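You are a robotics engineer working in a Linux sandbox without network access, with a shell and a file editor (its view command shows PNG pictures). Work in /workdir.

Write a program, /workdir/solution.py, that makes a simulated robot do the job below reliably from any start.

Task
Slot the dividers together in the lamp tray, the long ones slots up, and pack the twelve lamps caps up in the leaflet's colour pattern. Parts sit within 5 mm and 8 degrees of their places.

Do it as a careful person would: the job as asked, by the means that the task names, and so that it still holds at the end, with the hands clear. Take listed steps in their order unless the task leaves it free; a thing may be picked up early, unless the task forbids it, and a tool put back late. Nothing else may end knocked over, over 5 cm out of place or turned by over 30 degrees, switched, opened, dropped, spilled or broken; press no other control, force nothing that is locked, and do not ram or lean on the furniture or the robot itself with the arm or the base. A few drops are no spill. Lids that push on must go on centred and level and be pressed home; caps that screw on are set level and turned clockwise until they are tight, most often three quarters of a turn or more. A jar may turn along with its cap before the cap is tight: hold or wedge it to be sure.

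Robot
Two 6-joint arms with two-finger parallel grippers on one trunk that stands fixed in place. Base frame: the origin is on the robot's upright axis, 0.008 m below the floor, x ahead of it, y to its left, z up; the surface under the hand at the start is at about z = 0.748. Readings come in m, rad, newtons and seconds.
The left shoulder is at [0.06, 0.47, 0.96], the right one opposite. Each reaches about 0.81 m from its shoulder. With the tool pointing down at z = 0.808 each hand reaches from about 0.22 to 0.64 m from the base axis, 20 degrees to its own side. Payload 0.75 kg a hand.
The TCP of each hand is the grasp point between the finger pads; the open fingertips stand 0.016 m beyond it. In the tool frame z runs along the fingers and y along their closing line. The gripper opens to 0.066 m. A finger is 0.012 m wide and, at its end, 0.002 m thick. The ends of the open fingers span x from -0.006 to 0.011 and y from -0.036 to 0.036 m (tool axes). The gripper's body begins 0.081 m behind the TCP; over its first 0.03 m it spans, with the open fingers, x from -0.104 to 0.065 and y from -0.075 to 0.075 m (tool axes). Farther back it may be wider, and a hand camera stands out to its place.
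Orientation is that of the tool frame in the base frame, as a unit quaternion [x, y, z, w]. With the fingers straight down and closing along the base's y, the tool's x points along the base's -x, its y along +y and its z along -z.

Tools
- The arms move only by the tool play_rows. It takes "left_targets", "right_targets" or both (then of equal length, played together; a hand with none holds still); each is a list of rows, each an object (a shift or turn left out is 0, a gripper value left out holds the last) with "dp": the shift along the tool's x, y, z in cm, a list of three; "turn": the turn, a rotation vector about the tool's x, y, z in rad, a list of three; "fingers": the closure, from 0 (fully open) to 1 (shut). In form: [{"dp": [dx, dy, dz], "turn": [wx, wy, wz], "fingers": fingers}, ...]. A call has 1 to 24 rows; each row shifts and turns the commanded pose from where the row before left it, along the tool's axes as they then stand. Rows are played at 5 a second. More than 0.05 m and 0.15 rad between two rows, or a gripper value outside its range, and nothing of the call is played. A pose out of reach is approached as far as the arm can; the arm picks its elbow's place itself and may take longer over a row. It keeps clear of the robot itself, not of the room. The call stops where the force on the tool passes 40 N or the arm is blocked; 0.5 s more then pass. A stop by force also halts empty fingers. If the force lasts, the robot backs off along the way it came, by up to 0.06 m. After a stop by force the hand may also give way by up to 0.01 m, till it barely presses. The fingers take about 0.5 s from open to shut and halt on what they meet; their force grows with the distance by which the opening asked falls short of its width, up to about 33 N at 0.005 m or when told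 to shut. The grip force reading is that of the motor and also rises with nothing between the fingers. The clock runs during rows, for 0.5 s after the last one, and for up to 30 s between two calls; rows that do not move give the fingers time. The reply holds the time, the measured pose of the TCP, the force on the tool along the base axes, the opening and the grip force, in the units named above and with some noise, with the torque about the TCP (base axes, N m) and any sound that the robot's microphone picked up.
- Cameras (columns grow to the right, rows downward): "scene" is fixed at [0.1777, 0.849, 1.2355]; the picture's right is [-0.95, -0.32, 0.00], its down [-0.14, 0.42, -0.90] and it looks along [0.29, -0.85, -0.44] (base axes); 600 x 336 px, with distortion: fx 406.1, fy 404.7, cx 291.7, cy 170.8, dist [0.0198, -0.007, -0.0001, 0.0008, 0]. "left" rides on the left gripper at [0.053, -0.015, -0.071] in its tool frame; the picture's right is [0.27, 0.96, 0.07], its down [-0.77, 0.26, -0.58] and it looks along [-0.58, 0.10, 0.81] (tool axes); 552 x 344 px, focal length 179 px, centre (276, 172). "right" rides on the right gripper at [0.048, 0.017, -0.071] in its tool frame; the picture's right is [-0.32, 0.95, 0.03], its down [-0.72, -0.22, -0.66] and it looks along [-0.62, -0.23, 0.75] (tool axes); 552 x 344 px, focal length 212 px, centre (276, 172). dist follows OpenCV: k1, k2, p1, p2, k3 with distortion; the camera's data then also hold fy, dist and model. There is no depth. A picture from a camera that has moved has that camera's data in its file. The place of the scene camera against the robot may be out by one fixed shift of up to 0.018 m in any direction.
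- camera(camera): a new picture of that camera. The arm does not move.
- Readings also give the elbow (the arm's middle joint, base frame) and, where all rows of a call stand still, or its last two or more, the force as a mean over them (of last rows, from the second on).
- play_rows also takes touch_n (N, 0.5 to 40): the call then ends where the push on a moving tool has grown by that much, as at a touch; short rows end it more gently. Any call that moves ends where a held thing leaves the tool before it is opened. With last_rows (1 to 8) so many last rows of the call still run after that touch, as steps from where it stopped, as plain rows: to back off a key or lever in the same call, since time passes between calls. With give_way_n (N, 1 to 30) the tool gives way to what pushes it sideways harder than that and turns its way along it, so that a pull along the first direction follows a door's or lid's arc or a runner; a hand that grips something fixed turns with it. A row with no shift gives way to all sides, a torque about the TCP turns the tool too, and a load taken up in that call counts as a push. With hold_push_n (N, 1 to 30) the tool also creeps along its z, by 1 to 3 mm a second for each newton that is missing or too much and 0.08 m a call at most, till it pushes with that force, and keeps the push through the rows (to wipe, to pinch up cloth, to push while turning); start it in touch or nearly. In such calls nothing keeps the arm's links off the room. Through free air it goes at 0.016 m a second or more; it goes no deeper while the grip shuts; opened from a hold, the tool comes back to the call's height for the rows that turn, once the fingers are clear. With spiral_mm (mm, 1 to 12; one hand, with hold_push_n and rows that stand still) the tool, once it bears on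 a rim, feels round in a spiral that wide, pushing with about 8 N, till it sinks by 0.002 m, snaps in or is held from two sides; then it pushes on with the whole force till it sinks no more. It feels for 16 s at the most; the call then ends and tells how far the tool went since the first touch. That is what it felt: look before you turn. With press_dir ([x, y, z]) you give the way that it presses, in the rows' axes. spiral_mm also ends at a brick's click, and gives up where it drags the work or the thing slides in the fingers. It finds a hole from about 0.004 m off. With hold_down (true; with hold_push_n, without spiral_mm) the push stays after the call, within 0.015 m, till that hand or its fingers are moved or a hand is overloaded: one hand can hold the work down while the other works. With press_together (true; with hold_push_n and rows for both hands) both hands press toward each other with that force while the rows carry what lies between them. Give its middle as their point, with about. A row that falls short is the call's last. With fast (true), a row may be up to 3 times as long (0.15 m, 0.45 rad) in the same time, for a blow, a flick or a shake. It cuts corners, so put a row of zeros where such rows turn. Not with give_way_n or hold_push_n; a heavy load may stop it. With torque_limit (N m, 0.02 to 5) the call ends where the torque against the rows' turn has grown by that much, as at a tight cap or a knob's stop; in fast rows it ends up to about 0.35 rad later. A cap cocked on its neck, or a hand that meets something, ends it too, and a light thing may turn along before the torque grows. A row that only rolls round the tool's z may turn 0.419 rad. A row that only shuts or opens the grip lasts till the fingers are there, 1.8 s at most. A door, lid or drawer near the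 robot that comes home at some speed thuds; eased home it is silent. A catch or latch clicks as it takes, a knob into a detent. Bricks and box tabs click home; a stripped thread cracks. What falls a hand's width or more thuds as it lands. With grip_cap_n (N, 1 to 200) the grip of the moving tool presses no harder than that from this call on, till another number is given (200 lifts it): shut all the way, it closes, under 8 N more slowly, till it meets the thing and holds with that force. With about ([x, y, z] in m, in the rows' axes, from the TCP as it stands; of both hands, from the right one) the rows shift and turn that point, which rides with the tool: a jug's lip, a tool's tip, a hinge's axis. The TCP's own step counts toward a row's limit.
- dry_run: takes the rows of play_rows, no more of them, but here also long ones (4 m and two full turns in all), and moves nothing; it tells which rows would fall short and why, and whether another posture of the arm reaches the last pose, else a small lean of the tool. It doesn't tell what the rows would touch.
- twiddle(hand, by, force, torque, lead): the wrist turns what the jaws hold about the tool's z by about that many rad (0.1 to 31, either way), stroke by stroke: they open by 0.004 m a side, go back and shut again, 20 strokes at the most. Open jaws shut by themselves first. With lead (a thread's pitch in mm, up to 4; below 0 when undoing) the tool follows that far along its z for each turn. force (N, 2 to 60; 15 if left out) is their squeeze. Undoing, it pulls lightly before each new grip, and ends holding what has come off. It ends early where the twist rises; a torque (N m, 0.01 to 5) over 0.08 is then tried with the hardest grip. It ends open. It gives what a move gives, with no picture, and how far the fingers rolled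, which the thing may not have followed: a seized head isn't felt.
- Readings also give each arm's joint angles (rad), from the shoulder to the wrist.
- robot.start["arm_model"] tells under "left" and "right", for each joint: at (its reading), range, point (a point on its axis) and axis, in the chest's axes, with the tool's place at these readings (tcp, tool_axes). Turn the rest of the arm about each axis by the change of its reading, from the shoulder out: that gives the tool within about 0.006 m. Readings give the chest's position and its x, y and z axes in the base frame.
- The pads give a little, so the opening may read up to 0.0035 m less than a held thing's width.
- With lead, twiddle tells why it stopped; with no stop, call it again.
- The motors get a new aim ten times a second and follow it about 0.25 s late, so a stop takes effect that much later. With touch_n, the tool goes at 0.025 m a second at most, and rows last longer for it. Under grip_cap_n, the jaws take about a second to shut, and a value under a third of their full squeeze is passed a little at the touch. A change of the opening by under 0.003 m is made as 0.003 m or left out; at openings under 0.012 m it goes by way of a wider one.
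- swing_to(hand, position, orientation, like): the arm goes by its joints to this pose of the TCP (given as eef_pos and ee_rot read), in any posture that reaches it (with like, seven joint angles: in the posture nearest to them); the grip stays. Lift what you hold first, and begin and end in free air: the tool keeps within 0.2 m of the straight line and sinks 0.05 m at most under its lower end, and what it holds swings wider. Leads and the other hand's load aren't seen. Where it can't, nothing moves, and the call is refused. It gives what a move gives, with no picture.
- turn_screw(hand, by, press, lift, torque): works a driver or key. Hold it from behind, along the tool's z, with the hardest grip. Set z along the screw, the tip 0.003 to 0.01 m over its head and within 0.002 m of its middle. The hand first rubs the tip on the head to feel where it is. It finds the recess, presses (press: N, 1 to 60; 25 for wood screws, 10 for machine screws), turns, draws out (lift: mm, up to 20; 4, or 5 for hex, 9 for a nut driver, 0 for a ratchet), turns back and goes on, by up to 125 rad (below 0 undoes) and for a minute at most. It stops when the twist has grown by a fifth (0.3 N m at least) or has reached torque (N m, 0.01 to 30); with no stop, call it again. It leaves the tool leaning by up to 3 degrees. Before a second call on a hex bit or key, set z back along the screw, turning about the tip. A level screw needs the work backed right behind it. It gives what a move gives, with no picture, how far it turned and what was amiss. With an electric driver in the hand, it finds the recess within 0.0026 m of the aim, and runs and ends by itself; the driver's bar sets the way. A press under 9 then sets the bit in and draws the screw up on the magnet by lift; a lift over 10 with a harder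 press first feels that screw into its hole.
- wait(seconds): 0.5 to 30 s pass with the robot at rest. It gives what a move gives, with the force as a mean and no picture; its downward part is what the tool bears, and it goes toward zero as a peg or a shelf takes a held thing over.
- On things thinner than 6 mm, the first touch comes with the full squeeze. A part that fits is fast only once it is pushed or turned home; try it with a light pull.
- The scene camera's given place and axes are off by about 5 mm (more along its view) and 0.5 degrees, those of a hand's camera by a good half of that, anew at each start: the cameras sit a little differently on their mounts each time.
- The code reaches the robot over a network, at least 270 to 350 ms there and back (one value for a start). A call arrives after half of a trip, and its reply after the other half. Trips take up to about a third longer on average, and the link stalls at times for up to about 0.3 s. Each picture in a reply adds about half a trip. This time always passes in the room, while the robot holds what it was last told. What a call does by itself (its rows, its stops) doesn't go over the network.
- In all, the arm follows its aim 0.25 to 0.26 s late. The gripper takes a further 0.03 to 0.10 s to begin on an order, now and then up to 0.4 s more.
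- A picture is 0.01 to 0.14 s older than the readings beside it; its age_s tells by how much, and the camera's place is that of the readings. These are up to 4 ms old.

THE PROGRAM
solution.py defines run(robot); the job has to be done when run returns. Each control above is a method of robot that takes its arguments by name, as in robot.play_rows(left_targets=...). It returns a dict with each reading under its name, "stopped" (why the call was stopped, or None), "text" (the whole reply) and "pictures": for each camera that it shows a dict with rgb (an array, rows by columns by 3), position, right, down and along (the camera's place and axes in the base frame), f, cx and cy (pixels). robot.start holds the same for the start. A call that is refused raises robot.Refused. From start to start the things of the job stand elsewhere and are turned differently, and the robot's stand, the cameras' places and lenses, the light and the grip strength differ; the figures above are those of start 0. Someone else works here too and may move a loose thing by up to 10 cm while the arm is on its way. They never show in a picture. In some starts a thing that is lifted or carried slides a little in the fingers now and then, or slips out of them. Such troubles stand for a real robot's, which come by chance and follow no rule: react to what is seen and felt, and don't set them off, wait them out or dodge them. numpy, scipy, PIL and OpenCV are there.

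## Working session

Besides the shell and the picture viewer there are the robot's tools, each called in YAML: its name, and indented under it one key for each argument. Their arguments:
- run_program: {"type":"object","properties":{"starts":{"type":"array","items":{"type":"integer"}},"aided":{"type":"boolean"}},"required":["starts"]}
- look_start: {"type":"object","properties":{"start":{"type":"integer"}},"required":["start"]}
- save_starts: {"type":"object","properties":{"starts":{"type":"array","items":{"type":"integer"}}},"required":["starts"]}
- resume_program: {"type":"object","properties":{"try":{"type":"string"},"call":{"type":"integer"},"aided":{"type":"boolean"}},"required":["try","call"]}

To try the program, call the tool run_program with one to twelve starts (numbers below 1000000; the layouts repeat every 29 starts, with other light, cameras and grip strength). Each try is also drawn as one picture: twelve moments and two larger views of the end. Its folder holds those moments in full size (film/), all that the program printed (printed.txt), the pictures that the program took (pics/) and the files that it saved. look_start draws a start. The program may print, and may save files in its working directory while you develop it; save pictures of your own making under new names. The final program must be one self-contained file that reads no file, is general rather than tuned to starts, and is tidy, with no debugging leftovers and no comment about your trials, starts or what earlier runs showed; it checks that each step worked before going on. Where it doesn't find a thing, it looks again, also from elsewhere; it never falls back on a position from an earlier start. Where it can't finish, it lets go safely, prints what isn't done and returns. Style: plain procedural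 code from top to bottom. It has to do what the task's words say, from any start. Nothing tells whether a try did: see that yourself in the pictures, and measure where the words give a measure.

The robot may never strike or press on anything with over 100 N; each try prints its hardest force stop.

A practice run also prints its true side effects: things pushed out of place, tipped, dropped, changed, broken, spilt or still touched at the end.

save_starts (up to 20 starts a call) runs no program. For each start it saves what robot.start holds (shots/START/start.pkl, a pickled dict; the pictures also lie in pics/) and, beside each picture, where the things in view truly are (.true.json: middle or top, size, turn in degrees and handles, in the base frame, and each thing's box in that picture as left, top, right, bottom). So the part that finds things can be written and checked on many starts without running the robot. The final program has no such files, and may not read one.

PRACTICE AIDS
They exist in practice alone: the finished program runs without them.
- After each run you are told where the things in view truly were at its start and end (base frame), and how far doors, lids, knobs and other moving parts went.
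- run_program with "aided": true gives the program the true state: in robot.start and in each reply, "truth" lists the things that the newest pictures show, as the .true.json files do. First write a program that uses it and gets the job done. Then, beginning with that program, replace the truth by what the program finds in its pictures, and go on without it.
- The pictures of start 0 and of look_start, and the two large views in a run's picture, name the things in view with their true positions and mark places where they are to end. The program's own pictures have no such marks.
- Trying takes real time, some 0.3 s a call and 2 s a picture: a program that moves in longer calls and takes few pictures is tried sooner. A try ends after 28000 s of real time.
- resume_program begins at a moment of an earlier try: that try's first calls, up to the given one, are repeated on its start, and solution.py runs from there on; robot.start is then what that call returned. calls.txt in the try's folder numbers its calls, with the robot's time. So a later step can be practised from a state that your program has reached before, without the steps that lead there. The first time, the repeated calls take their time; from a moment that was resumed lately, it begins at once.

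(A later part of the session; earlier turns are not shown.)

```bash
cd /workdir; ls; ls dev dev/src runs; cat dev/build.py; cat dev/src/10_head.py
```

```text
dev
pics
runs
shots
solution.py
start0
view
dev:
ba.py
ba6.pkl
build.py
common.py
dbg.py
fing.py
fing2.py
fing3.py
fit6.pkl
kin.py
lib0.py
sol_.py
src
t1.py
trk.py

dev/src:
10_head.py
20_models.py
30_filter.py
40_track.py

runs:
002_start1
004_start0
005_start0
006_start0
007_start0
import glob,sys
def source(extra=()):
    return '\n\n'.join(open(f).read() for f in sorted(glob.glob('/workdir/dev/src/*.py'))+['/workdir/dev/'+e for e in extra])
if __name__=='__main__':
    open('/workdir/solution.py','w').write(source(sys.argv[1:]))
"""Slot the dividers together in the lamp tray and pack the lamps in the leaflet's pattern.

The hand cameras fit edge models of the tray, dividers, lamps and fingers. One Kalman filter holds
the poses of all things, their common scale, the table's height and the errors of both arms.
Grips are chosen by reach and clearance, and every step is checked in a new picture.
"""
from itertools import product
from types import SimpleNamespace

import cv2
import numpy as np
from scipy import ndimage
from scipy.spatial.transform import Rotation

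MM = 0.001
X, Y, Z = np.eye(3)
HANDS = ("left", "right")
OTHER = {"left": "right", "right": "left"}
SIDE = {"left": 1, "right": -1}
COLOURS = ("red", "yellow", "blue")

# The robot.
UPPER_ARM = np.array([0.05955, 0.0, 0.3])
FOREARM = 0.3
WRIST_TO_TCP = 0.1998
JOINT_SIGNS = {"left": np.array([-1, 1, 1, -1, 1, -1]), "right": np.ones(6)}
JOINT_LOW = np.array([-1.9, -1.2, 0.42, -2.2, 0.2, -2.9])
JOINT_HIGH = np.array([1.9, 1.195, 2.8, 2.2, 2.1, 2.9])
FULL_OPENING = 0.066
FINGER_SECTIONS = MM * np.array([  # z, least x, greatest x, thickness
    [17, -2, 8.5, 2], [-32, -20, 18, 23], [-44, -25, 27, 25], [-55, -28, 29, 26], [-63, -25, 23, 26],
    [-80, -25, 23, 26]])

# The parts at scale 1. Their origin is the middle of the underside, x runs along their length.
TRAY = MM * np.array([110.5, 80.55, 49.7])  # half length, half width, height
TRAY_INSIDE = MM * np.array([102.85, 76.7, 3.3])  # half length, half width, floor
PITCH = 52.2 * MM
HALF_LENGTH = {"long": 105.8 * MM, "short": 75.7 * MM}
DIVIDER_HEIGHT = 55.8 * MM
HALF_CARD = 2.0 * MM
HALF_SLOT = 2.67 * MM
LAMP_BODY = MM * np.array([[16, 0], [20.4, 1.8], [21.8, 5.1], [22, 28], [21.8, 48.6], [20.9, 53.4], [19.6, 56.2],
                           [16.3, 58.1]])  # radius, height
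LAMP_NECK = MM * np.array([[16.3, 58.1], [13.2, 78]])
LAMP_CAP = MM * np.array([[13.2, 78], [13.2, 96], [6, 104], [3, 105]])
LAMP_RADIUS = 22 * MM
LAMP_HEIGHT = 105 * MM

# The filter's state: scale, table height, then per arm its blocks, then six values per thing.
SCALE, TABLE = 0, 1
BLOCKS = {hand: {name: slice(first + a, first + b) for name, a, b in (
    ("base", 0, 6), ("joints", 6, 12), ("mount", 12, 18), ("shake", 18, 24), ("bloom", 24, 26))}
    for hand, first in zip(HANDS, (2, 28))}
ARM_DOUBT = np.r_[[0.008] * 3, [0.008] * 3, [0.015] * 3, [0.05] * 3, [0.004] * 3, [0.006] * 3,
                  [0.0003] * 3, [0.0012] * 3, 0.15, 0.15]


# ---------------------------------------------------------------- poses and the arms' kinematics

def rigid(shift=(0, 0, 0), turn=(0, 0, 0)):
    pose = np.eye(4)
    pose[:3, :3] = cv2.Rodrigues(np.array(turn, float))[0]
    pose[:3, 3] = shift
    return pose


def inverse(pose):
    back = np.eye(4)
    back[:3, :3] = pose[:3, :3].T
    back[:3, 3] = -pose[:3, 3] @ pose[:3, :3]
    return back


def apply(pose, points):
    return points @ pose[:3, :3].T + pose[:3, 3]


def nudged(pose, step):
    return pose @ rigid(step[:3], step[3:])


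def shifted(pose, shift):
    moved = pose.copy()
    moved[:3, 3] += shift
    return moved


def step_between(start, end):
    """The shift and turn that lead from one pose to another, along the axes of the first."""
    change = inverse(start) @ end
    return np.r_[change[:3, 3], Rotation.from_matrix(change[:3, :3]).as_rotvec()]


def norm(vectors):
    return np.sqrt(np.square(vectors).sum(-1))


def unit(vectors):
    return vectors / (norm(vectors)[..., None] + 1e-12)


def adjoint(pose):
    """Maps a small step along a pose's own axes to the same motion about the world's origin."""
    axes = pose[:3, :3]
    return np.block([[axes, np.cross(pose[:3, 3], axes.T).T], [np.zeros((3, 3)), axes]])


def arm_frames(joints):
    """The frames of the six joints and of the tool, seen from the shoulder."""
    frames, frame = [], np.eye(4)
    for link, axis, angle in zip((0 * Z, 0 * Z, UPPER_ARM, FOREARM * Z, 0 * Z, 0 * Z), (Z, Y, Y, Z, Y, Z), joints):
        frame = frame @ rigid(link, axis * angle)
        frames.append(frame)
    return frames + [frame @ rigid(WRIST_TO_TCP * Z)]


def arm_joints(tool):
    """The joint angles, elbow up, for a tool pose seen from the shoulder. Too far gives a stretched arm."""
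    wrist = tool[:3, 3] - WRIST_TO_TCP * tool[:3, 2]
    upper, crank = norm(UPPER_ARM), np.arctan2(UPPER_ARM[0], UPPER_ARM[2])
    bend = np.arccos(np.clip((wrist @ wrist - upper ** 2 - FOREARM ** 2) / (2 * upper * FOREARM), -1, 1))
    waist = np.arctan2(wrist[1], wrist[0])
    lean = np.arctan2(norm(wrist[:2]), wrist[2]) - np.arctan2(FOREARM * np.sin(bend), upper + FOREARM * np.cos(bend))
    rest = (rigid(turn=waist * Z) @ rigid(turn=(lean + bend) * Y))[:3, :3].T @ tool[:3, :3]
    return np.array([waist, lean - crank, bend + crank, np.arctan2(rest[1, 2], rest[0, 2]),
                     np.arccos(np.clip(rest[2, 2], -1, 1)), np.arctan2(rest[2, 1], -rest[2, 0])])


def shoulder_pose(job, hand):
    return nudged(rigid(job.shoulder[hand]), job.state[BLOCKS[hand]["base"]])


def read_pose(job, hand):
    return rigid(job.reading[hand + "_eef_pos"], Rotation.from_quat(job.reading[hand + "_ee_rot"]).as_rotvec())


def read_joints(job, hand):
    return np.delete(job.reading[hand + "_joint angles"], 2) * JOINT_SIGNS[hand]


def true_frames(job, hand, joints):
    """Where the joints and the tool truly are when the motors read these angles."""
    shoulder = shoulder_pose(job, hand)
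    return [shoulder @ frame for frame in arm_frames(joints + job.state[BLOCKS[hand]["joints"]])]


def tool_pose(job, hand):
    """Where the tool truly is now."""
    joints = read_joints(job, hand)
    rounding = inverse(shifted(arm_frames(joints)[-1], job.shoulder[hand])) @ job.read[hand]
    return nudged(true_frames(job, hand, joints)[-1] @ rounding, job.state[BLOCKS[hand]["shake"]])


def motor_joints(job, hand, tool):
    """The motor angles that truly bring the tool to this pose."""
    return arm_joints(inverse(shoulder_pose(job, hand)) @ tool) - job.state[BLOCKS[hand]["joints"]]


def joint_margin(joints):
    return min((joints - JOINT_LOW).min(), (JOINT_HIGH - joints).min())


def reaches(job, hand, tool):
    return joint_margin(motor_joints(job, hand, tool)) >= 0
```

```bash
cd /workdir; cat dev/src/20_models.py dev/src/30_filter.py
```

```text
# ---------------------------------------------------------------- shapes of the things

BRIGHT, EITHER = 0, -1  # Kinds of edge. Kinds 1 to 3 are the rims of the three colours.


def crease(start, end, first, second, hollow=False, lit=False):
    """Points along a straight edge between two faces with these normals. Lit: the first is the brighter one."""
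    start, end = np.array(start, float), np.array(end, float)
    count = max(2, int(norm(end - start) / (1.5 * MM)))
    points = start + np.arange(1, count)[:, None] / count * (end - start)
    return np.c_[points, np.tile(np.r_[(end - start) / count, first, second, hollow, lit], (count - 1, 1))]


def tray_creases():
    length, width, height = TRAY
    inner_x, inner_y, floor = TRAY_INSIDE
    mouths = [-inner_y] + [side * PITCH / 2 + rim * 5.5 * MM for side in (-1, 1) for rim in (-1, 1)] + [inner_y]
    edges = []
    for a in (-1, 1):
        edges += [crease([-length, a * width, height], [length, a * width, height], Z, a * Y),
                  crease([a * length, -width, height], [a * length, width, height], Z, a * X)]
        for level, hollow in ((height, False), (floor, True)):
            edges.append(crease([-inner_x, a * inner_y, level], [inner_x, a * inner_y, level], Z, -a * Y, hollow))
            edges += [crease([a * inner_x, low, level], [a * inner_x, high, level], Z, -a * X, hollow)
                      for low, high in zip(mouths[::2], mouths[1::2])]
        for side, rim in product((-1, 1), (-1, 1)):
            y = side * PITCH / 2 + rim * HALF_SLOT
            edges.append(crease([a * inner_x, y, 8 * MM], [a * inner_x, y, 42 * MM], -a * X, -rim * Y, lit=True))
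    return np.vstack(edges)


def divider_outline(kind):
    """The divider's outline as (x, z) corners, anticlockwise."""
    half, height = HALF_LENGTH[kind], DIVIDER_HEIGHT
    notch = np.array([[-6 * MM, 0], [-HALF_SLOT, 5 * MM], [-HALF_SLOT, height / 2]])
    notch = np.vstack([notch, notch[::-1] * [-1, 1]])
    below = [notch + [x * PITCH, 0] for x in (-0.5, 0.5)] if kind == "short" else []
    above = [[x * PITCH, height] - notch for x in (1, 0, -1)] if kind == "long" else []
    end = np.array([[half - 3 * MM, 0], [half, 6 * MM], [half, height]])
    return np.vstack(below + [end] + above + [end[::-1] * [-1, 1]])


def divider_creases(kind):
    corners = np.insert(divider_outline(kind), 1, 0, axis=1)
    edges = []
    for a in (-1, 1):
        edges += [crease(start + a * HALF_CARD * Y, end + a * HALF_CARD * Y, unit(np.cross(Y, end - start)), a * Y)
                  for start, end in zip(corners, np.roll(corners, -1, axis=0))]
        tip = np.array([a * HALF_LENGTH[kind], 0, DIVIDER_HEIGHT])
        edges.append(crease(tip - HALF_CARD * Y, tip + HALF_CARD * Y, Z, a * X))
    return np.vstack(edges)


def rings(profile, count=60):
    """The points of a body of revolution, ring by ring."""
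    angles = np.arange(count) * 2 * np.pi / count
    return np.vstack([np.c_[r * np.cos(angles), r * np.sin(angles), np.full(count, z)] for r, z in profile])


def solid_boxes(kind):
    """The tray's walls or a divider as boxes: least and greatest corner."""
    if kind != "tray":
        return np.array([[[-HALF_LENGTH[kind], -HALF_CARD, 0], [HALF_LENGTH[kind], HALF_CARD, DIVIDER_HEIGHT]]])
    (x, y, z), (inner_x, inner_y, _) = TRAY, TRAY_INSIDE
    return np.array([[[-x, inner_y, 0], [x, y, z]], [[-x, -y, 0], [x, -inner_y, z]],
                     [[inner_x, -y, 0], [x, y, z]], [[-x, -y, 0], [-inner_x, y, z]]])


CREASES = {"tray": tray_creases(), "long": divider_creases("long"), "short": divider_creases("short")}
BOXES = {kind: solid_boxes(kind) for kind in CREASES}
LAMP_RINGS = [rings(profile) for profile in (LAMP_BODY, LAMP_NECK, LAMP_CAP)]


def card_edges(kind, eye, up):
    """The edges of a cardboard part that show from this eye: point, tangent, bright side, kind.

    The light comes from above, so of two faces the one that looks more upward is the brighter.
    """
    table = CREASES[kind]
    points, first, second = table[:, :3], table[:, 6:9], table[:, 9:12]
    hollow, lit = table[:, 12] > 0, table[:, 13] > 0
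    view = unit(eye - points)
    facing = np.c_[(first * view).sum(1), (second * view).sum(1)]
    light = np.where(facing > 0.05, np.c_[first @ up + lit, second @ up], -9.0)
    both = facing.min(1) > 0.05
    clear = light.max(1) - np.where(both, light.min(1), 0) > 0.6
    toward = np.where((light.argmax(1) == 0)[:, None], second, first) * np.where(hollow, 1, -1)[:, None]
    shown = np.where(hollow, both, np.where(lit, facing[:, 0], facing.max(1)) > 0.1) & (clear | ~both)
    return np.c_[table[:, :6], toward, np.where(clear, BRIGHT, EITHER)][shown]


def lamp_edges(colour, eye):
    """The outlines of a lamp's body, neck and cap and the rings between them, as seen from this eye."""
    ahead = unit(LAMP_HEIGHT / 2 * Z - eye)
    across = np.linalg.svd(ahead[None])[2][1:]
    kind = 1 + COLOURS.index(colour)
    edges = []
    for points, part_kind in zip(LAMP_RINGS, (kind, EITHER, EITHER)):
        rays = points - eye
        flat = rays @ across.T / np.maximum(rays @ ahead, MM)[:, None]
        hull = points[cv2.convexHull(np.float32(flat * 1000), returnPoints=False)[:, 0]]
        hull = np.vstack([hull, hull[:1]])
        walked = np.r_[0, np.cumsum(norm(np.diff(hull, axis=0)))]
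        line = np.column_stack([np.interp(np.linspace(0, walked[-1], 141), walked, column) for column in hull.T])
        middle = (line[1:] + line[:-1]) / 2
        outline = np.c_[middle, np.diff(line, axis=0), points.mean(0) - middle, np.full(140, part_kind)]
        joined = np.abs(middle[:, 2:] - LAMP_NECK[:, 1]).min(1) < 0.5 * MM
        edges.append(outline[~joined])
    for ring, ring_kind in zip(np.split(LAMP_RINGS[1], 2), (kind, EITHER)):
        outward = unit(ring * [1, 1, 0])
        rim = np.c_[ring, np.roll(ring, -1, axis=0) - ring, 0.15 * outward - Z, np.full(len(ring), ring_kind)]
        edges.append(rim[(unit(eye - ring) * (outward + 0.1 * Z)).sum(1) > 0.1])
    return np.vstack(edges)


def finger_edges(opening, eye):
    """The straight stretches of the fingers' outline, in the tool frame."""
    edges = []
    for side in (-1, 1):
        stretches = [([8.3, 2.3, 15], [15.75, 18.6, -22], [0.3, 1, 0.5])]
        if opening > 0.02 and eye[1] * side < opening / 2 - 0.008:
            stretches += [([-2.6, 0.4, 15], [-22.2, 5.75, -40], [-0.3, -1, 0]),
                          ([-0.5, 0.2, 16.8], [7.5, 0.5, 17.5], [0, 0, 1])]
        for start, end, outward in stretches:
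            start, end = (MM * np.array([start, end]) + opening / 2 * Y) * [1, side, 1]
            edges.append(crease(start, end, np.multiply(outward, [1, side, 1]), 0 * Z)[:, :10])
    return np.vstack(edges)


def hidden_by(kind, eye, points, own):
    """Which of these points a thing hides from the eye, all in the thing's frame at scale 1."""
    rays = points - eye
    rays[np.abs(rays) < 1e-9] = 1e-9
    hidden = np.zeros(len(points), bool)
    if kind in BOXES:
        margin = np.where(own, -0.3 * MM, 1.2 * MM)[:, None]
        for low, high in BOXES[kind]:
            a, b = (low - margin - eye) / rays, (high + margin - eye) / rays
            enter, leave = np.minimum(a, b).max(1), np.maximum(a, b).min(1)
            hidden |= (enter < leave) & (enter < 1) & (leave > 0)
    elif kind == "lamp":
        for radius, low, high in MM * np.array([[23, 0, 56], [16, 58.5, 77], [14.2, 78.5, 102]]):
            a, b = (low - eye[2]) / rays[:, 2], (high - eye[2]) / rays[:, 2]
            enter, leave = np.clip(np.minimum(a, b), 0, 1), np.clip(np.maximum(a, b), 0, 1)
            closest = np.clip(-(rays[:, :2] @ eye[:2]) / np.square(rays[:, :2]).sum(1), enter, leave)
            itself = own & (points[:, 2] > low - 3 * MM) & (points[:, 2] < high + 3.1 * MM)
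            hidden |= (enter < leave) & (norm(eye[:2] + closest[:, None] * rays[:, :2]) < radius) & ~itself
    return hidden
# ---------------------------------------------------------------- what is known of the scene

def new_job(robot):
    start = robot.start
    job = SimpleNamespace(robot=robot, reading=start, things=[], shoulder={}, mount={}, read={}, aim={},
                          state=np.r_[1.0, 0.74, np.zeros(2 * len(ARM_DOUBT))],
                          doubt=np.diag(np.r_[0.06, 0.012, ARM_DOUBT, ARM_DOUBT] ** 2),
                          random=np.random.default_rng(0), tray=None, pattern=None, leaflet=None)
    for hand in HANDS:
        model = start["arm_model"][hand]
        job.shoulder[hand] = np.add(start["chest position"], model["point"][1])
        turn = Rotation.from_matrix(np.transpose(model["tool_axes"])).as_rotvec()
        job.read[hand] = job.aim[hand] = rigid(start[hand + "_eef_pos"], turn)
        job.mount[hand] = inverse(job.read[hand]) @ given_camera(start["pictures"][hand])
    return job


def given_camera(picture):
    axes = np.column_stack([picture["right"], picture["down"], picture["along"]])
    return rigid(picture["position"], Rotation.from_matrix(axes).as_rotvec())


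def mount_pose(job, hand):
    return nudged(np.eye(4), job.state[BLOCKS[hand]["mount"]]) @ job.mount[hand]


def carrier_pose(job, carrier):
    """The pose of what a thing rests on or is held by: the table, the tray or a hand."""
    if carrier == "table":
        return rigid(job.state[TABLE] * Z)
    return pose_of(job, job.tray) if carrier == "tray" else tool_pose(job, carrier)


def pose_of(job, thing):
    return carrier_pose(job, thing.carrier) @ thing.local


def carrier_motion(job, carrier):
    """How a carrier moves with each value of the state."""
    if carrier == "tray":
        return thing_motion(job, job.tray)
    motion = np.zeros((6, len(job.state)))
    if carrier == "table":
        motion[2, TABLE] = 1
        return motion
    frames = true_frames(job, carrier, read_joints(job, carrier))
    motion[:, BLOCKS[carrier]["base"]] = adjoint(shoulder_pose(job, carrier))
    motion[:, BLOCKS[carrier]["joints"]] = np.column_stack(
        [adjoint(frame)[:, axis] for frame, axis in zip(frames, (5, 4, 4, 5, 4, 5))])
    motion[:, BLOCKS[carrier]["shake"]] = adjoint(frames[-1])
    return motion


def thing_motion(job, thing):
    motion = carrier_motion(job, thing.carrier)
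    motion[:, thing.block] = adjoint(pose_of(job, thing))
    return motion


def new_thing(job, kind, colour, pose):
    """A thing on the table that the filter doesn't hold yet."""
    return SimpleNamespace(kind=kind, colour=colour, carrier="table", block=None, lost=False, support=0.0, shown=0,
                           seat=None, local=shifted(pose, -job.state[TABLE] * Z))


def enrol(job, thing, spread):
    thing.block = slice(len(job.state), len(job.state) + 6)
    job.state = np.r_[job.state, np.zeros(6)]
    job.doubt = np.pad(job.doubt, (0, 6))
    job.things.append(thing)
    forget(job, thing.block, spread)


def forget(job, block, spread):
    """Starts a block of the state afresh. The columns of spread are its independent likely errors."""
    job.state[block] = job.doubt[block, :] = job.doubt[:, block] = 0
    loosen(job, block, spread)


def loosen(job, block, spread):
    job.doubt[block, block] += spread @ spread.T + 1e-10 * np.eye(len(spread))


def sliding(shift, turn, lift=0.0, tip=0.0):
    """The spread of a pose that is free to slide and turn on its underside."""
    return np.diag([shift, shift, lift, tip, tip, turn])


def rest_on(job, thing, carrier, spread, pose=None):
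    """Notes that a thing now goes with this carrier."""
    pose = pose_of(job, thing) if pose is None else pose
    thing.carrier, thing.local, thing.lost = carrier, inverse(carrier_pose(job, carrier)) @ pose, False
    forget(job, thing.block, spread)


def correct(job, change):
    job.state += change
    for thing in job.things:
        thing.local = nudged(thing.local, job.state[thing.block])
        job.state[thing.block] = 0


def present(job, *kinds):
    return [thing for thing in job.things if not thing.lost and (not kinds or thing.kind in kinds)]


def held_by(job, hand):
    return next((thing for thing in present(job) if thing.carrier == hand), None)
```

```bash
cd /workdir; cat dev/src/40_track.py; cat dev/dbg.py dev/t1.py dev/common.py dev/lib0.py
```

```text
# ---------------------------------------------------------------- fitting the shapes to a picture

def new_view(job, hand, picture):
    """A hand camera's picture with the channels in which edges are sought."""
    job.read[hand] = given_camera(picture) @ inverse(job.mount[hand])
    rgb = np.float32(picture["rgb"])
    smooth = cv2.GaussianBlur(rgb, (0, 0), 0.6)
    red, green, blue = smooth.transpose(2, 0, 1)
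    weights = np.float32([0.35, 0.5, 0.15])
    light = cv2.GaussianBlur(255 * (rgb / 255) ** 2.2 @ weights, (0, 0), 0.6)
    view = SimpleNamespace(
        hand=hand, rgb=smooth, grey=smooth @ weights, focal=picture["f"], size=np.array(rgb.shape[1::-1]),
        centre=np.array([picture["cx"], picture["cy"]]) - 0.5, opening=job.reading[hand + "_opening"],
        squeezing=job.reading[hand + "_finger_force"] > 1,
        channels=np.dstack([light, red - np.maximum(green, blue), np.minimum(red, green) - blue,
                            blue - (red + green) / 2]))
    place_view(job, view)
    return view


def place_view(job, view):
    """Brings the view's pose and its mask of the fingers up to date with the state."""
    tool = tool_pose(job, view.hand)
    view.pose = tool @ mount_pose(job, view.hand)
    mask = np.zeros(view.grey.shape, np.uint8)
    for side in (-1, 1):
        corners = np.array([[[x, side * (view.opening / 2 + y), z] for x in (low, high) for y in (0, thickness)]
                            for z, low, high, thickness in FINGER_SECTIONS])
        pixels = np.int32(np.round(project(view, apply(tool, corners))[0]))
        for near, far in zip(pixels, pixels[1:]):
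            cv2.fillConvexPoly(mask, cv2.convexHull(np.vstack([near, far])), 1)
    view.fingers = cv2.dilate(mask, np.ones((7, 7)))


def project(view, points):
    """The pixels and depths of points in the world."""
    local = (points - view.pose[:3, 3]) @ view.pose[:3, :3]
    return local[..., :2] / np.maximum(local[..., 2:], MM) * view.focal + view.centre, local[..., 2]


def rays_of(view, pixels):
    flat = (np.asarray(pixels, float) - view.centre) / view.focal
    return unit(np.insert(flat, 2, 1, axis=-1) @ view.pose[:3, :3].T)


def on_level(view, pixels, height):
    """Where the rays of these pixels come down to a height."""
    rays = rays_of(view, pixels)
    return view.pose[:3, 3] + rays * (height - view.pose[2, 3]) / np.minimum(rays[..., 2:], -0.01)


def values_at(image, pixels, outside=0):
    grid = np.float32(pixels).reshape(len(pixels), -1, 2)
    smooth = cv2.INTER_NEAREST if image.dtype == np.uint8 else cv2.INTER_CUBIC
    values = cv2.remap(image, grid, None, smooth, borderValue=outside)
    return values.reshape(pixels.shape[:-1] + image.shape[2:])


def in_picture(view, pixels, depths):
    return (depths > 0.02) & (pixels > 4).all(-1) & (pixels < view.size - 5).all(-1)


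def edge_marks(view, edges, pose, scale):
    """Marks some pixels apart along the edges in the picture: point, pixel, normal, kind."""
    points = apply(pose, edges[:, :3] * scale)
    pixels, depths = project(view, points)
    along = 10 * (project(view, points + 0.1 * edges[:, 3:6] @ pose[:3, :3].T)[0] - pixels)
    toward = project(view, points + MM * unit(edges[:, 6:9]) @ pose[:3, :3].T)[0] - pixels
    normals = unit(along[:, ::-1] * [1, -1])
    normals *= np.where((normals * toward).sum(1) < 0, -1, 1)[:, None]
    shown = in_picture(view, pixels, depths)
    spaced = np.diff(np.floor(np.cumsum(norm(along) * shown) / 3), prepend=0) > 0
    return np.c_[points, pixels, normals, edges[:, 9]][shown & spaced]


def unhidden(job, view, points, owner=None):
    """Which points show in the view: not behind the fingers, a thing or the other hand."""
    pixels, depths = project(view, points)
    shown = in_picture(view, pixels, depths)
    if not shown.any():
        return shown
    shown &= values_at(view.fingers, pixels, 1) == 0
    eye, scale = view.pose[:3, 3], job.state[SCALE]
    carriers = {}
    for thing in [thing for thing in present(job) if thing is not owner] + [owner] * (owner is not None):
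        if thing.carrier not in carriers:
            carriers[thing.carrier] = carrier_pose(job, thing.carrier)
        back = inverse(carriers[thing.carrier] @ thing.local)
        shown &= ~hidden_by(thing.kind, apply(back, eye) / scale, apply(back, points) / scale,
                            np.full(len(points), thing is owner))
    return shown


def thing_marks(job, view, thing):
    pose, scale = pose_of(job, thing), job.state[SCALE]
    eye = apply(inverse(pose), view.pose[:3, 3]) / scale
    edges = lamp_edges(thing.colour, eye) if thing.kind == "lamp" else card_edges(thing.kind, eye, pose[2, :3])
    marks = edge_marks(view, edges, pose, scale)
    return marks[unhidden(job, view, marks[:, :3], thing)]


def finger_marks(job, view):
    edges = finger_edges(view.opening, mount_pose(job, view.hand)[:3, 3])
    return edge_marks(view, edges, tool_pose(job, view.hand), 1.0)


def edge_peaks(view, marks, reach, masked=True):
    """Along each mark's normal, at half-pixel steps: where an edge of its kind peaks, and how clearly."""
    steps = np.arange(-reach - 1, reach + 1.1, 0.5)
    normals, kinds = marks[:, None, 5:7], marks[:, 7].astype(int)
    pixels = marks[:, None, 3:5] + steps[:, None] * normals
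    tangents = normals[..., ::-1] * [1, -1]
    profiles = sum(values_at(view.channels, pixels + k * tangents) for k in (-1, 0, 1)) / 3
    level = np.where(kinds[:, None] > 0, 0.1 * values_at(view.grey, pixels) + 3, 0.17 * profiles[..., 0] + 1.7)
    profiles = profiles[np.arange(len(marks)), :, np.maximum(kinds, 0)]
    slopes = profiles[:, 2:] - profiles[:, :-2]
    slopes[kinds == EITHER] = np.abs(slopes[kinds == EITHER])
    before, here, after = slopes[:, :-2], slopes[:, 1:-1], slopes[:, 2:]
    usable = (pixels[:, 2:-2] > 3).all(-1) & (pixels[:, 2:-2] < view.size - 4).all(-1)
    if masked:
        usable &= values_at(view.fingers, pixels[:, 2:-2], 1) == 0
    clearness = np.clip(here / np.maximum(level[:, 2:-2], 1) - 0.3, 0, 1) * (usable & (here > before) & (here >= after))
    fine = 0.25 * np.clip((before - after) / np.minimum(before - 2 * here + after, -1e-6), -1, 1)
    return steps[2:-2] + fine, clearness


def nearest_edges(view, marks, reach, masked=True):
    offsets, clearness = edge_peaks(view, marks, reach, masked)
    best = np.arange(len(marks)), np.argmax(clearness * np.exp(-np.square(offsets / reach)), axis=1)
    return offsets[best], clearness[best]


def mark_trust(marks):
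    return np.where(marks[:, 7] == EITHER, 0.3, 1.0)


def support_of(view, marks):
    """The share of the marks that lie on an edge of their kind."""
    if len(marks) == 0:
        return 0.0
    offsets, clearness = nearest_edges(view, marks, 2)
    return np.average((np.abs(offsets) < 1) & (clearness > 0.1), weights=mark_trust(marks))


def mark_slopes(view, marks):
    """By how many pixels each mark moves along its normal for a small motion about the world's origin."""
    local = (marks[:, :3] - view.pose[:3, 3]) @ view.pose[:3, :3]
    normals = marks[:, 5:7]
    slopes = view.focal / local[:, 2:] * np.c_[normals, -(normals * local[:, :2]).sum(1) / local[:, 2]]
    slopes = slopes @ view.pose[:3, :3].T
    return np.c_[slopes, np.cross(marks[:, :3], slopes)]


def state_slopes(job, view, thing, marks):
    """By how many pixels each mark of a thing (None: the fingers) moves with each value of the state."""
    blocks = BLOCKS[view.hand]
    motion = np.zeros((6, len(job.state)))
    if thing is not None:
        motion = thing_motion(job, thing) - carrier_motion(job, view.hand)
    motion[:, blocks["mount"]] -= adjoint(tool_pose(job, view.hand))
    moving = mark_slopes(view, marks)
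    slopes = moving @ motion
    if thing is not None:
        slopes[:, SCALE] = (moving[:, :3] * (marks[:, :3] - pose_of(job, thing)[:3, 3])).sum(1) / job.state[SCALE]
    slopes[:, blocks["bloom"]] = -1.0 * np.c_[marks[:, 7] == BRIGHT, marks[:, 7] > 0]
    return slopes


def best_draw(job, view, marks, slopes, masked=True):
    """Searches, coarse to fine, for the unit-normal draw whose motion lays the most marks on edges."""
    width = np.percentile(norm(slopes), 80)
    reach = int(np.clip(3.5 * width, 4, 60))
    clearness = edge_peaks(view, marks, reach, masked)[1] * mark_trust(marks)[:, None]
    count, rows = slopes.shape[1], np.arange(len(marks))[:, None]
    draws = np.vstack([np.zeros(count), 1.2 * job.random.normal(size=(300 * count, count))])
    blur = np.clip(width / 3, 0.9, 6)
    while True:
        lags = np.arange(-int(5 * blur), int(5 * blur) + 1) / 2
        gain = np.exp(ndimage.grey_dilation(np.log(clearness + 1e-4), structure=-0.5 * (lags[None] / blur) ** 2))
        gain[:, [0, -1]] = 0
        columns = np.clip(np.round(2 * (slopes @ draws.T + reach)).astype(int), 0, 4 * reach)
        best = draws[np.argsort(0.7 * np.square(draws).sum(1) - gain[rows, columns].sum(0))[:20]]
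        if blur < 1:
            return best[0]
        scatter = np.linalg.cholesky(np.linalg.inv(4 * np.eye(count) + 3 * slopes.T @ slopes / len(marks) / blur ** 2))
        draws = np.vstack([best, np.repeat(best, 6 * count, axis=0)])
        draws[20:] += job.random.normal(size=draws[20:].shape) @ scatter.T
        blur *= 0.72


def robust_fit(slopes, offsets, weights, tolerance, pull):
    """Least squares with a unit prior centred on pull, in which stray marks count for little."""
    draw = np.zeros(slopes.shape[1])
    for _ in range(4):
        trusted = weights / (1 + np.square((offsets - slopes @ draw) / tolerance))
        information = np.eye(len(draw)) + slopes.T @ (slopes * trusted[:, None])
        draw = np.linalg.solve(information, slopes.T @ (trusted * offsets) + pull)
    return draw, information


def fit_alone(job, view, thing, spread):
    """Moves one thing, within this spread, to where it fits the view best, and notes its support."""
    spread = spread[:, spread.any(axis=0)]
    moved = np.zeros(spread.shape[1])
    for reach in (0, 4, 2):
        marks = thing_marks(job, view, thing)
        if len(marks) < 12:
            break
        slopes = mark_slopes(view, marks) @ adjoint(pose_of(job, thing)) @ spread
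        if reach == 0:
            draw = best_draw(job, view, marks, slopes)
        else:
            offsets, clearness = nearest_edges(view, marks, reach)
            draw = robust_fit(slopes, offsets, clearness * mark_trust(marks), reach / 4, -moved)[0]
        moved += draw
        thing.local = nudged(thing.local, spread @ draw)
    rate(job, view, thing)


def rate(job, view, thing):
    marks = thing_marks(job, view, thing)
    thing.support, thing.shown = support_of(view, marks), mark_trust(marks).sum()


def pull_in(job, view, things):
    """While the camera's pose is uncertain by pixels, searches widely for it. None stands for the fingers."""
    groups = [(thing, finger_marks(job, view) if thing is None else thing_marks(job, view, thing)) for thing in things]
    groups = [(thing, marks) for thing, marks in groups if len(marks)]
    total = sum(len(marks) for _, marks in groups)
    change = np.zeros(len(job.state))
    if total >= 30:
        root = np.linalg.cholesky(job.doubt)
        stride = 1 + total // 400
        marks = np.vstack([marks for _, marks in groups])[::stride]
        slopes = np.vstack([state_slopes(job, view, *group) for group in groups])[::stride] @ root
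        _, sizes, ways = np.linalg.svd(slopes, full_matrices=False)
        ways = ways[sizes > 0.6 * np.sqrt(len(marks))][:7]
        if len(ways):
            change = root @ ways.T @ best_draw(job, view, marks, slopes @ ways.T, things[0] is not None)
            correct(job, change)
            place_view(job, view)
    return change


def absorb(job, view, things, change):
    """The filter's update with these things' edges. Change: what the search has moved the state by."""
    root = np.linalg.cholesky(job.doubt)
    moved = np.linalg.solve(root, change)
    information = np.eye(len(root))
    bloom = BLOCKS[view.hand]["bloom"]
    for reach in (4, 2.5, 1.5):
        rows = []
        for thing in things:
            marks = finger_marks(job, view) if thing is None else thing_marks(job, view, thing)
            if len(marks):
                slopes = state_slopes(job, view, thing, marks)
                offsets, clearness = nearest_edges(view, marks, reach, thing is not None)
                weights = clearness * mark_trust(marks) * (0.1 if thing is None else 1.0)
                rows.append(np.c_[offsets - slopes[:, bloom] @ job.state[bloom], weights, slopes @ root])
        if rows:
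            rows = np.vstack(rows)
            draw, information = robust_fit(rows[:, 2:], rows[:, 0], rows[:, 1], reach / 3, -moved)
            moved += draw
            correct(job, root @ draw)
            place_view(job, view)
    half = np.linalg.solve(np.linalg.cholesky(information), root.T)
    job.doubt = half.T @ half


def track(job, view):
    """Brings the state up to date with a view, follows things that were nudged and notes those that are gone."""
    for hand in HANDS:
        forget(job, BLOCKS[hand]["shake"], np.diag(ARM_DOUBT[18:24]))
        loosen(job, BLOCKS[hand]["joints"], 1e-4 * np.eye(6))
    place_view(job, view)
    if not view.squeezing and view.opening > 2 * MM:
        absorb(job, view, [None], pull_in(job, view, [None]))
    steady = [thing for thing in present(job) if thing.carrier not in HANDS]
    change = pull_in(job, view, steady) if steady else np.zeros(len(job.state))
    absorb(job, view, present(job), change)
    for thing in present(job):
        rate(job, view, thing)
import os; os.environ['OMP_NUM_THREADS']=os.environ['OPENBLAS_NUM_THREADS']='1'
from common import *
import build,time
open('/workdir/dev/sol_.py','w').write(build.source())
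import sol_
from sol_ import *
np.set_printoptions(suppress=True,linewidth=220,precision=2)
def overlay(job,view,z=3,things=None):
    im=cv2.resize(np.uint8(np.clip(view.rgb,0,255)),None,fx=z,fy=z,interpolation=cv2.INTER_CUBIC)
    for t in (present(job)+[None] if things is None else things):
        m=finger_marks(job,view) if t is None else thing_marks(job,view,t)
        if not len(m): continue
        d,w=nearest_edges(view,m,2,t is not None)
        for r,a,b in zip(m,d,w): cv2.circle(im,tuple(np.int32(np.round(((r[3:5]+.5)*z-.5)*16))),12,((0,255,0) if r[7]>=0 else (0,255,255)) if b>0.1 and abs(a)<1 else (255,0,255),-1,cv2.LINE_AA,4)
    return im
def kind_of(n): return 'tray' if 'tray' in n else 'lamp' if 'lamp' in n else n.split()[0]
def setread(job,r):
    job.reading=r
    for h in HANDS: job.read[h]=read_pose(job,h)
from dbg import *
L=log(6); job=new_job(SimpleNamespace(start=L[0][2])); job.state[TABLE]=0.748; job.state[SCALE]=.955
for t in L[0][2]['truth']:
    th=new_thing(job,kind_of(t['name']),t['name'].split()[0],rigid([*t['centre'][:2],t['foot_top_z'][0]],np.radians(t['yaw'])*Z)); enrol(job,th,sliding(.001,.01) if th.kind in('lamp','tray') else sliding(.001,.01,.001,.01))
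P=pics(L); res=[]
for i in [2,1]+list(range(3,48,3))+list(range(48,93,5)):
    p=P[i]; setread(job,p['read']); t0=time.time(); v=new_view(job,p['cam'],p); track(job,v)
    if i<10 or 47<i<60 or i in(45,88): print(i,'%.2f'%(time.time()-t0),job.state[:2]*1e3,job.state[2:28]*1e3 if v.hand=='left' else job.state[28:54]*1e3,'%.2f'%np.mean([t.support for t in job.things if t.shown>10]))
    if i==3: save('a.png',overlay(job,v)[:700])
    for t in present(job,'lamp'):
        m=thing_marks(job,v,t); m=m[m[:,7]<0]
        if len(m) and v.hand=='left':
            d,w=nearest_edges(v,m,3); T=pose_of(job,t); Q=apply(inverse(T),m[:,:3])/job.state[0]; g=mark_slopes(v,m)[:,:3]@T[:3,:3]*1e-3
            res.append(np.c_[Q[:,2]*1e3,(g*unit(Q*[1,1,0])).sum(1),g[:,2],d,w])
res=np.vstack(res)
for a,b in ((58,64),(64,70),(70,77),(77.9,78.1),(79,85),(85,90),(90,95.5),(95.9,96.1),(96.5,100),(100,103.5),(103.5,106)):
    r=res[(res[:,0]>a)&(res[:,0]<b)&(res[:,4]>.3)]; x=robust_fit(r[:,1:3],r[:,3],r[:,4],.5,np.zeros(2))[0]; print(a,b,len(r),x,np.median(abs(r[:,3]-r[:,1:3]@x)))
import pickle, json, glob, numpy as np, cv2
def load(s): return pickle.load(open(f'/workdir/shots/{s}/start.pkl','rb'))
def truth(s):
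    T={}
    for f in glob.glob(f'/workdir/shots/{s}/pics/*.true.json'):
        for t in json.load(open(f))['things']:
            T[(t['name'],tuple(t.get('centre',t.get('top',[]))))]=t
    return [T[k] for k in sorted(T)]
def save(name,rgb,z=1):
    if z!=1: rgb=cv2.resize(rgb,None,fx=z,fy=z,interpolation=cv2.INTER_CUBIC)
    cv2.imwrite('/workdir/view/'+name,rgb[...,::-1] if rgb.ndim==3 else rgb)
def log(run):
    f=glob.glob(f'/workdir/runs/{run:03d}_*/log.pkl') if isinstance(run,int) else glob.glob(f'/workdir/runs/{run}/log.pkl')
    return pickle.load(open(f[0],'rb'))
def pics(L):
    out=[];last=None
    for n,k,r in L:
        if 'left_eef_pos' in r: last=r
        for c,p in r.get('pictures',{}).items():
            p=dict(p); p['cam']=c; p['read']=last; out.append(p)
    return out
def montage(name,ims,cols=3,z=1):
    H=max(i.shape[0] for i in ims);W=max(i.shape[1] for i in ims)
    ims=[np.pad(i,((0,H-i.shape[0]),(0,W-i.shape[1]),(0,0))) for i in ims]
    while len(ims)%cols: ims.append(np.zeros_like(ims[0]))
    save(name,np.vstack([np.hstack(ims[i:i+cols]) for i in range(0,len(ims),cols)]),z)
import numpy as np, pickle, time
from scipy.spatial.transform import Rotation as Rot
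LOG=[]
def pose(r,h):
    T=np.eye(4); T[:3,:3]=Rot.from_quat(r[h+'_ee_rot']).as_matrix(); T[:3,3]=r[h+'_eef_pos']; return T
def down(p,yaw=0,pitch=0):
    T=np.eye(4); T[:3,:3]=Rot.from_euler('z',yaw,degrees=True).as_matrix()@Rot.from_euler('y',pitch,degrees=True).as_matrix()@np.diag([-1.,1,-1]); T[:3,3]=p; return T
def rows(A,B,step=0.04,ang=0.13,fingers=None):
    rv=Rot.from_matrix(A[:3,:3].T@B[:3,:3]).as_rotvec(); d=B[:3,3]-A[:3,3]
    n=max(1,int(np.ceil(max(np.linalg.norm(d)/step,np.linalg.norm(rv)/ang))))
    out=[];R=A[:3,:3]
    for i in range(n):
        row={'dp':(R.T@d/n*100).tolist(),'turn':(rv/n).tolist()}
        if fingers is not None: row['fingers']=fingers
        out.append(row); R=R@Rot.from_rotvec(rv/n).as_matrix()
    return out
class Log:
    def __init__(s,robot): s.r=robot; s.start=robot.start; s.Refused=robot.Refused; s.last=robot.start; s.cmd={h:pose(robot.start,h) for h in ('left','right')}; LOG.append(('start',{},robot.start))
    def __getattr__(s,n):
        def f(**k):
            t=time.time(); r=getattr(s.r,n)(**k); r['wall']=time.time()-t; LOG.append((n,k,r))
            if 'left_eef_pos' in r: s.last=r
            return r
        return f
def dump(): pickle.dump(LOG,open('log.pkl','wb'))
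def go(rb,h,B,**k):
    rr=rows(rb.cmd[h],B,**k)+[{}]*2; rb.cmd[h]=B
    for i in range(0,len(rr),24): r=rb.play_rows(**{h+'_targets':rr[i:i+24]})
    A=pose(r,h)
    print(h,'t=%.1f'%r['time'],'err mm',np.round((A[:3,3]-B[:3,3])*1e3,1),'deg',np.round(np.degrees(Rot.from_matrix(A[:3,:3]@B[:3,:3].T).as_rotvec()),2),r['stopped'],list(r.get('pictures',{})),'wall %.1f'%r['wall'],r[h+'_contact_force'])
    return r
SH={'left':np.array([0.06,0.47,0.96]),'right':np.array([0.06,-0.47,0.96])}
SG={'left':np.array([-1,1,1,-1,1,-1.]),'right':np.ones(6)}
def rz(a): c,s=np.cos(a),np.sin(a); return np.array([[c,-s,0],[s,c,0],[0,0,1]])
def ry(a): c,s=np.cos(a),np.sin(a); return np.array([[c,0,s],[0,1,0],[-s,0,c]])
def fk(h,q):
    R=rz(q[0])@ry(q[1]); p=SH[h]+R@[0.05955,0,0.3]
    R=R@ry(q[2]); p=p+R@[0,0,0.3]
    R=R@rz(q[3])@ry(q[4])@rz(q[5]); p=p+R@[0,0,0.1998]
    T=np.eye(4);T[:3,:3]=R;T[:3,3]=p; return T
def ik(h,T):
    w=T[:3,3]-0.1998*T[:3,2]-SH[h]; a=np.arctan2(w[1],w[0]); r=np.hypot(w[0],w[1]); d=np.hypot(r,w[2])
    u=np.hypot(0.05955,0.3); o=np.arctan2(0.05955,0.3)
    c=(d*d-u*u-0.09)/(2*u*0.3)
    if c>1: return None
    e=np.arccos(c); q2=np.arctan2(r,w[2])-np.arctan2(0.3*np.sin(e),u+0.3*np.cos(e))-o; q3=e+o
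    M=(rz(a)@ry(q2+q3)).T@T[:3,:3]
    return np.array([a,q2,q3,np.arctan2(M[1,2],M[0,2]),np.arccos(M[2,2]),np.arctan2(M[2,1],-M[2,0])])
def joints(r,h): return np.delete(r[h+'_joint angles'],2)*SG[h]
def lean(h,p,yaw,tilt):
    T=down(p,yaw); d=np.array(p)-SH[h]; ax=np.array([d[1],-d[0],0]); ax/=np.linalg.norm(ax)
    T[:3,:3]=Rot.from_rotvec(ax*np.radians(tilt)).as_matrix()@T[:3,:3]; return T
def goq(rb,h,q,extra=0,**k):
    B=fk(h,q); rr=rows(rb.cmd[h],B,**k)+[{}]*extra; rb.cmd[h]=B
    for i in range(0,len(rr),24): r=rb.play_rows(**{h+'_targets':rr[i:i+24]})
    r['qc']=(h,q.copy()); return r
```

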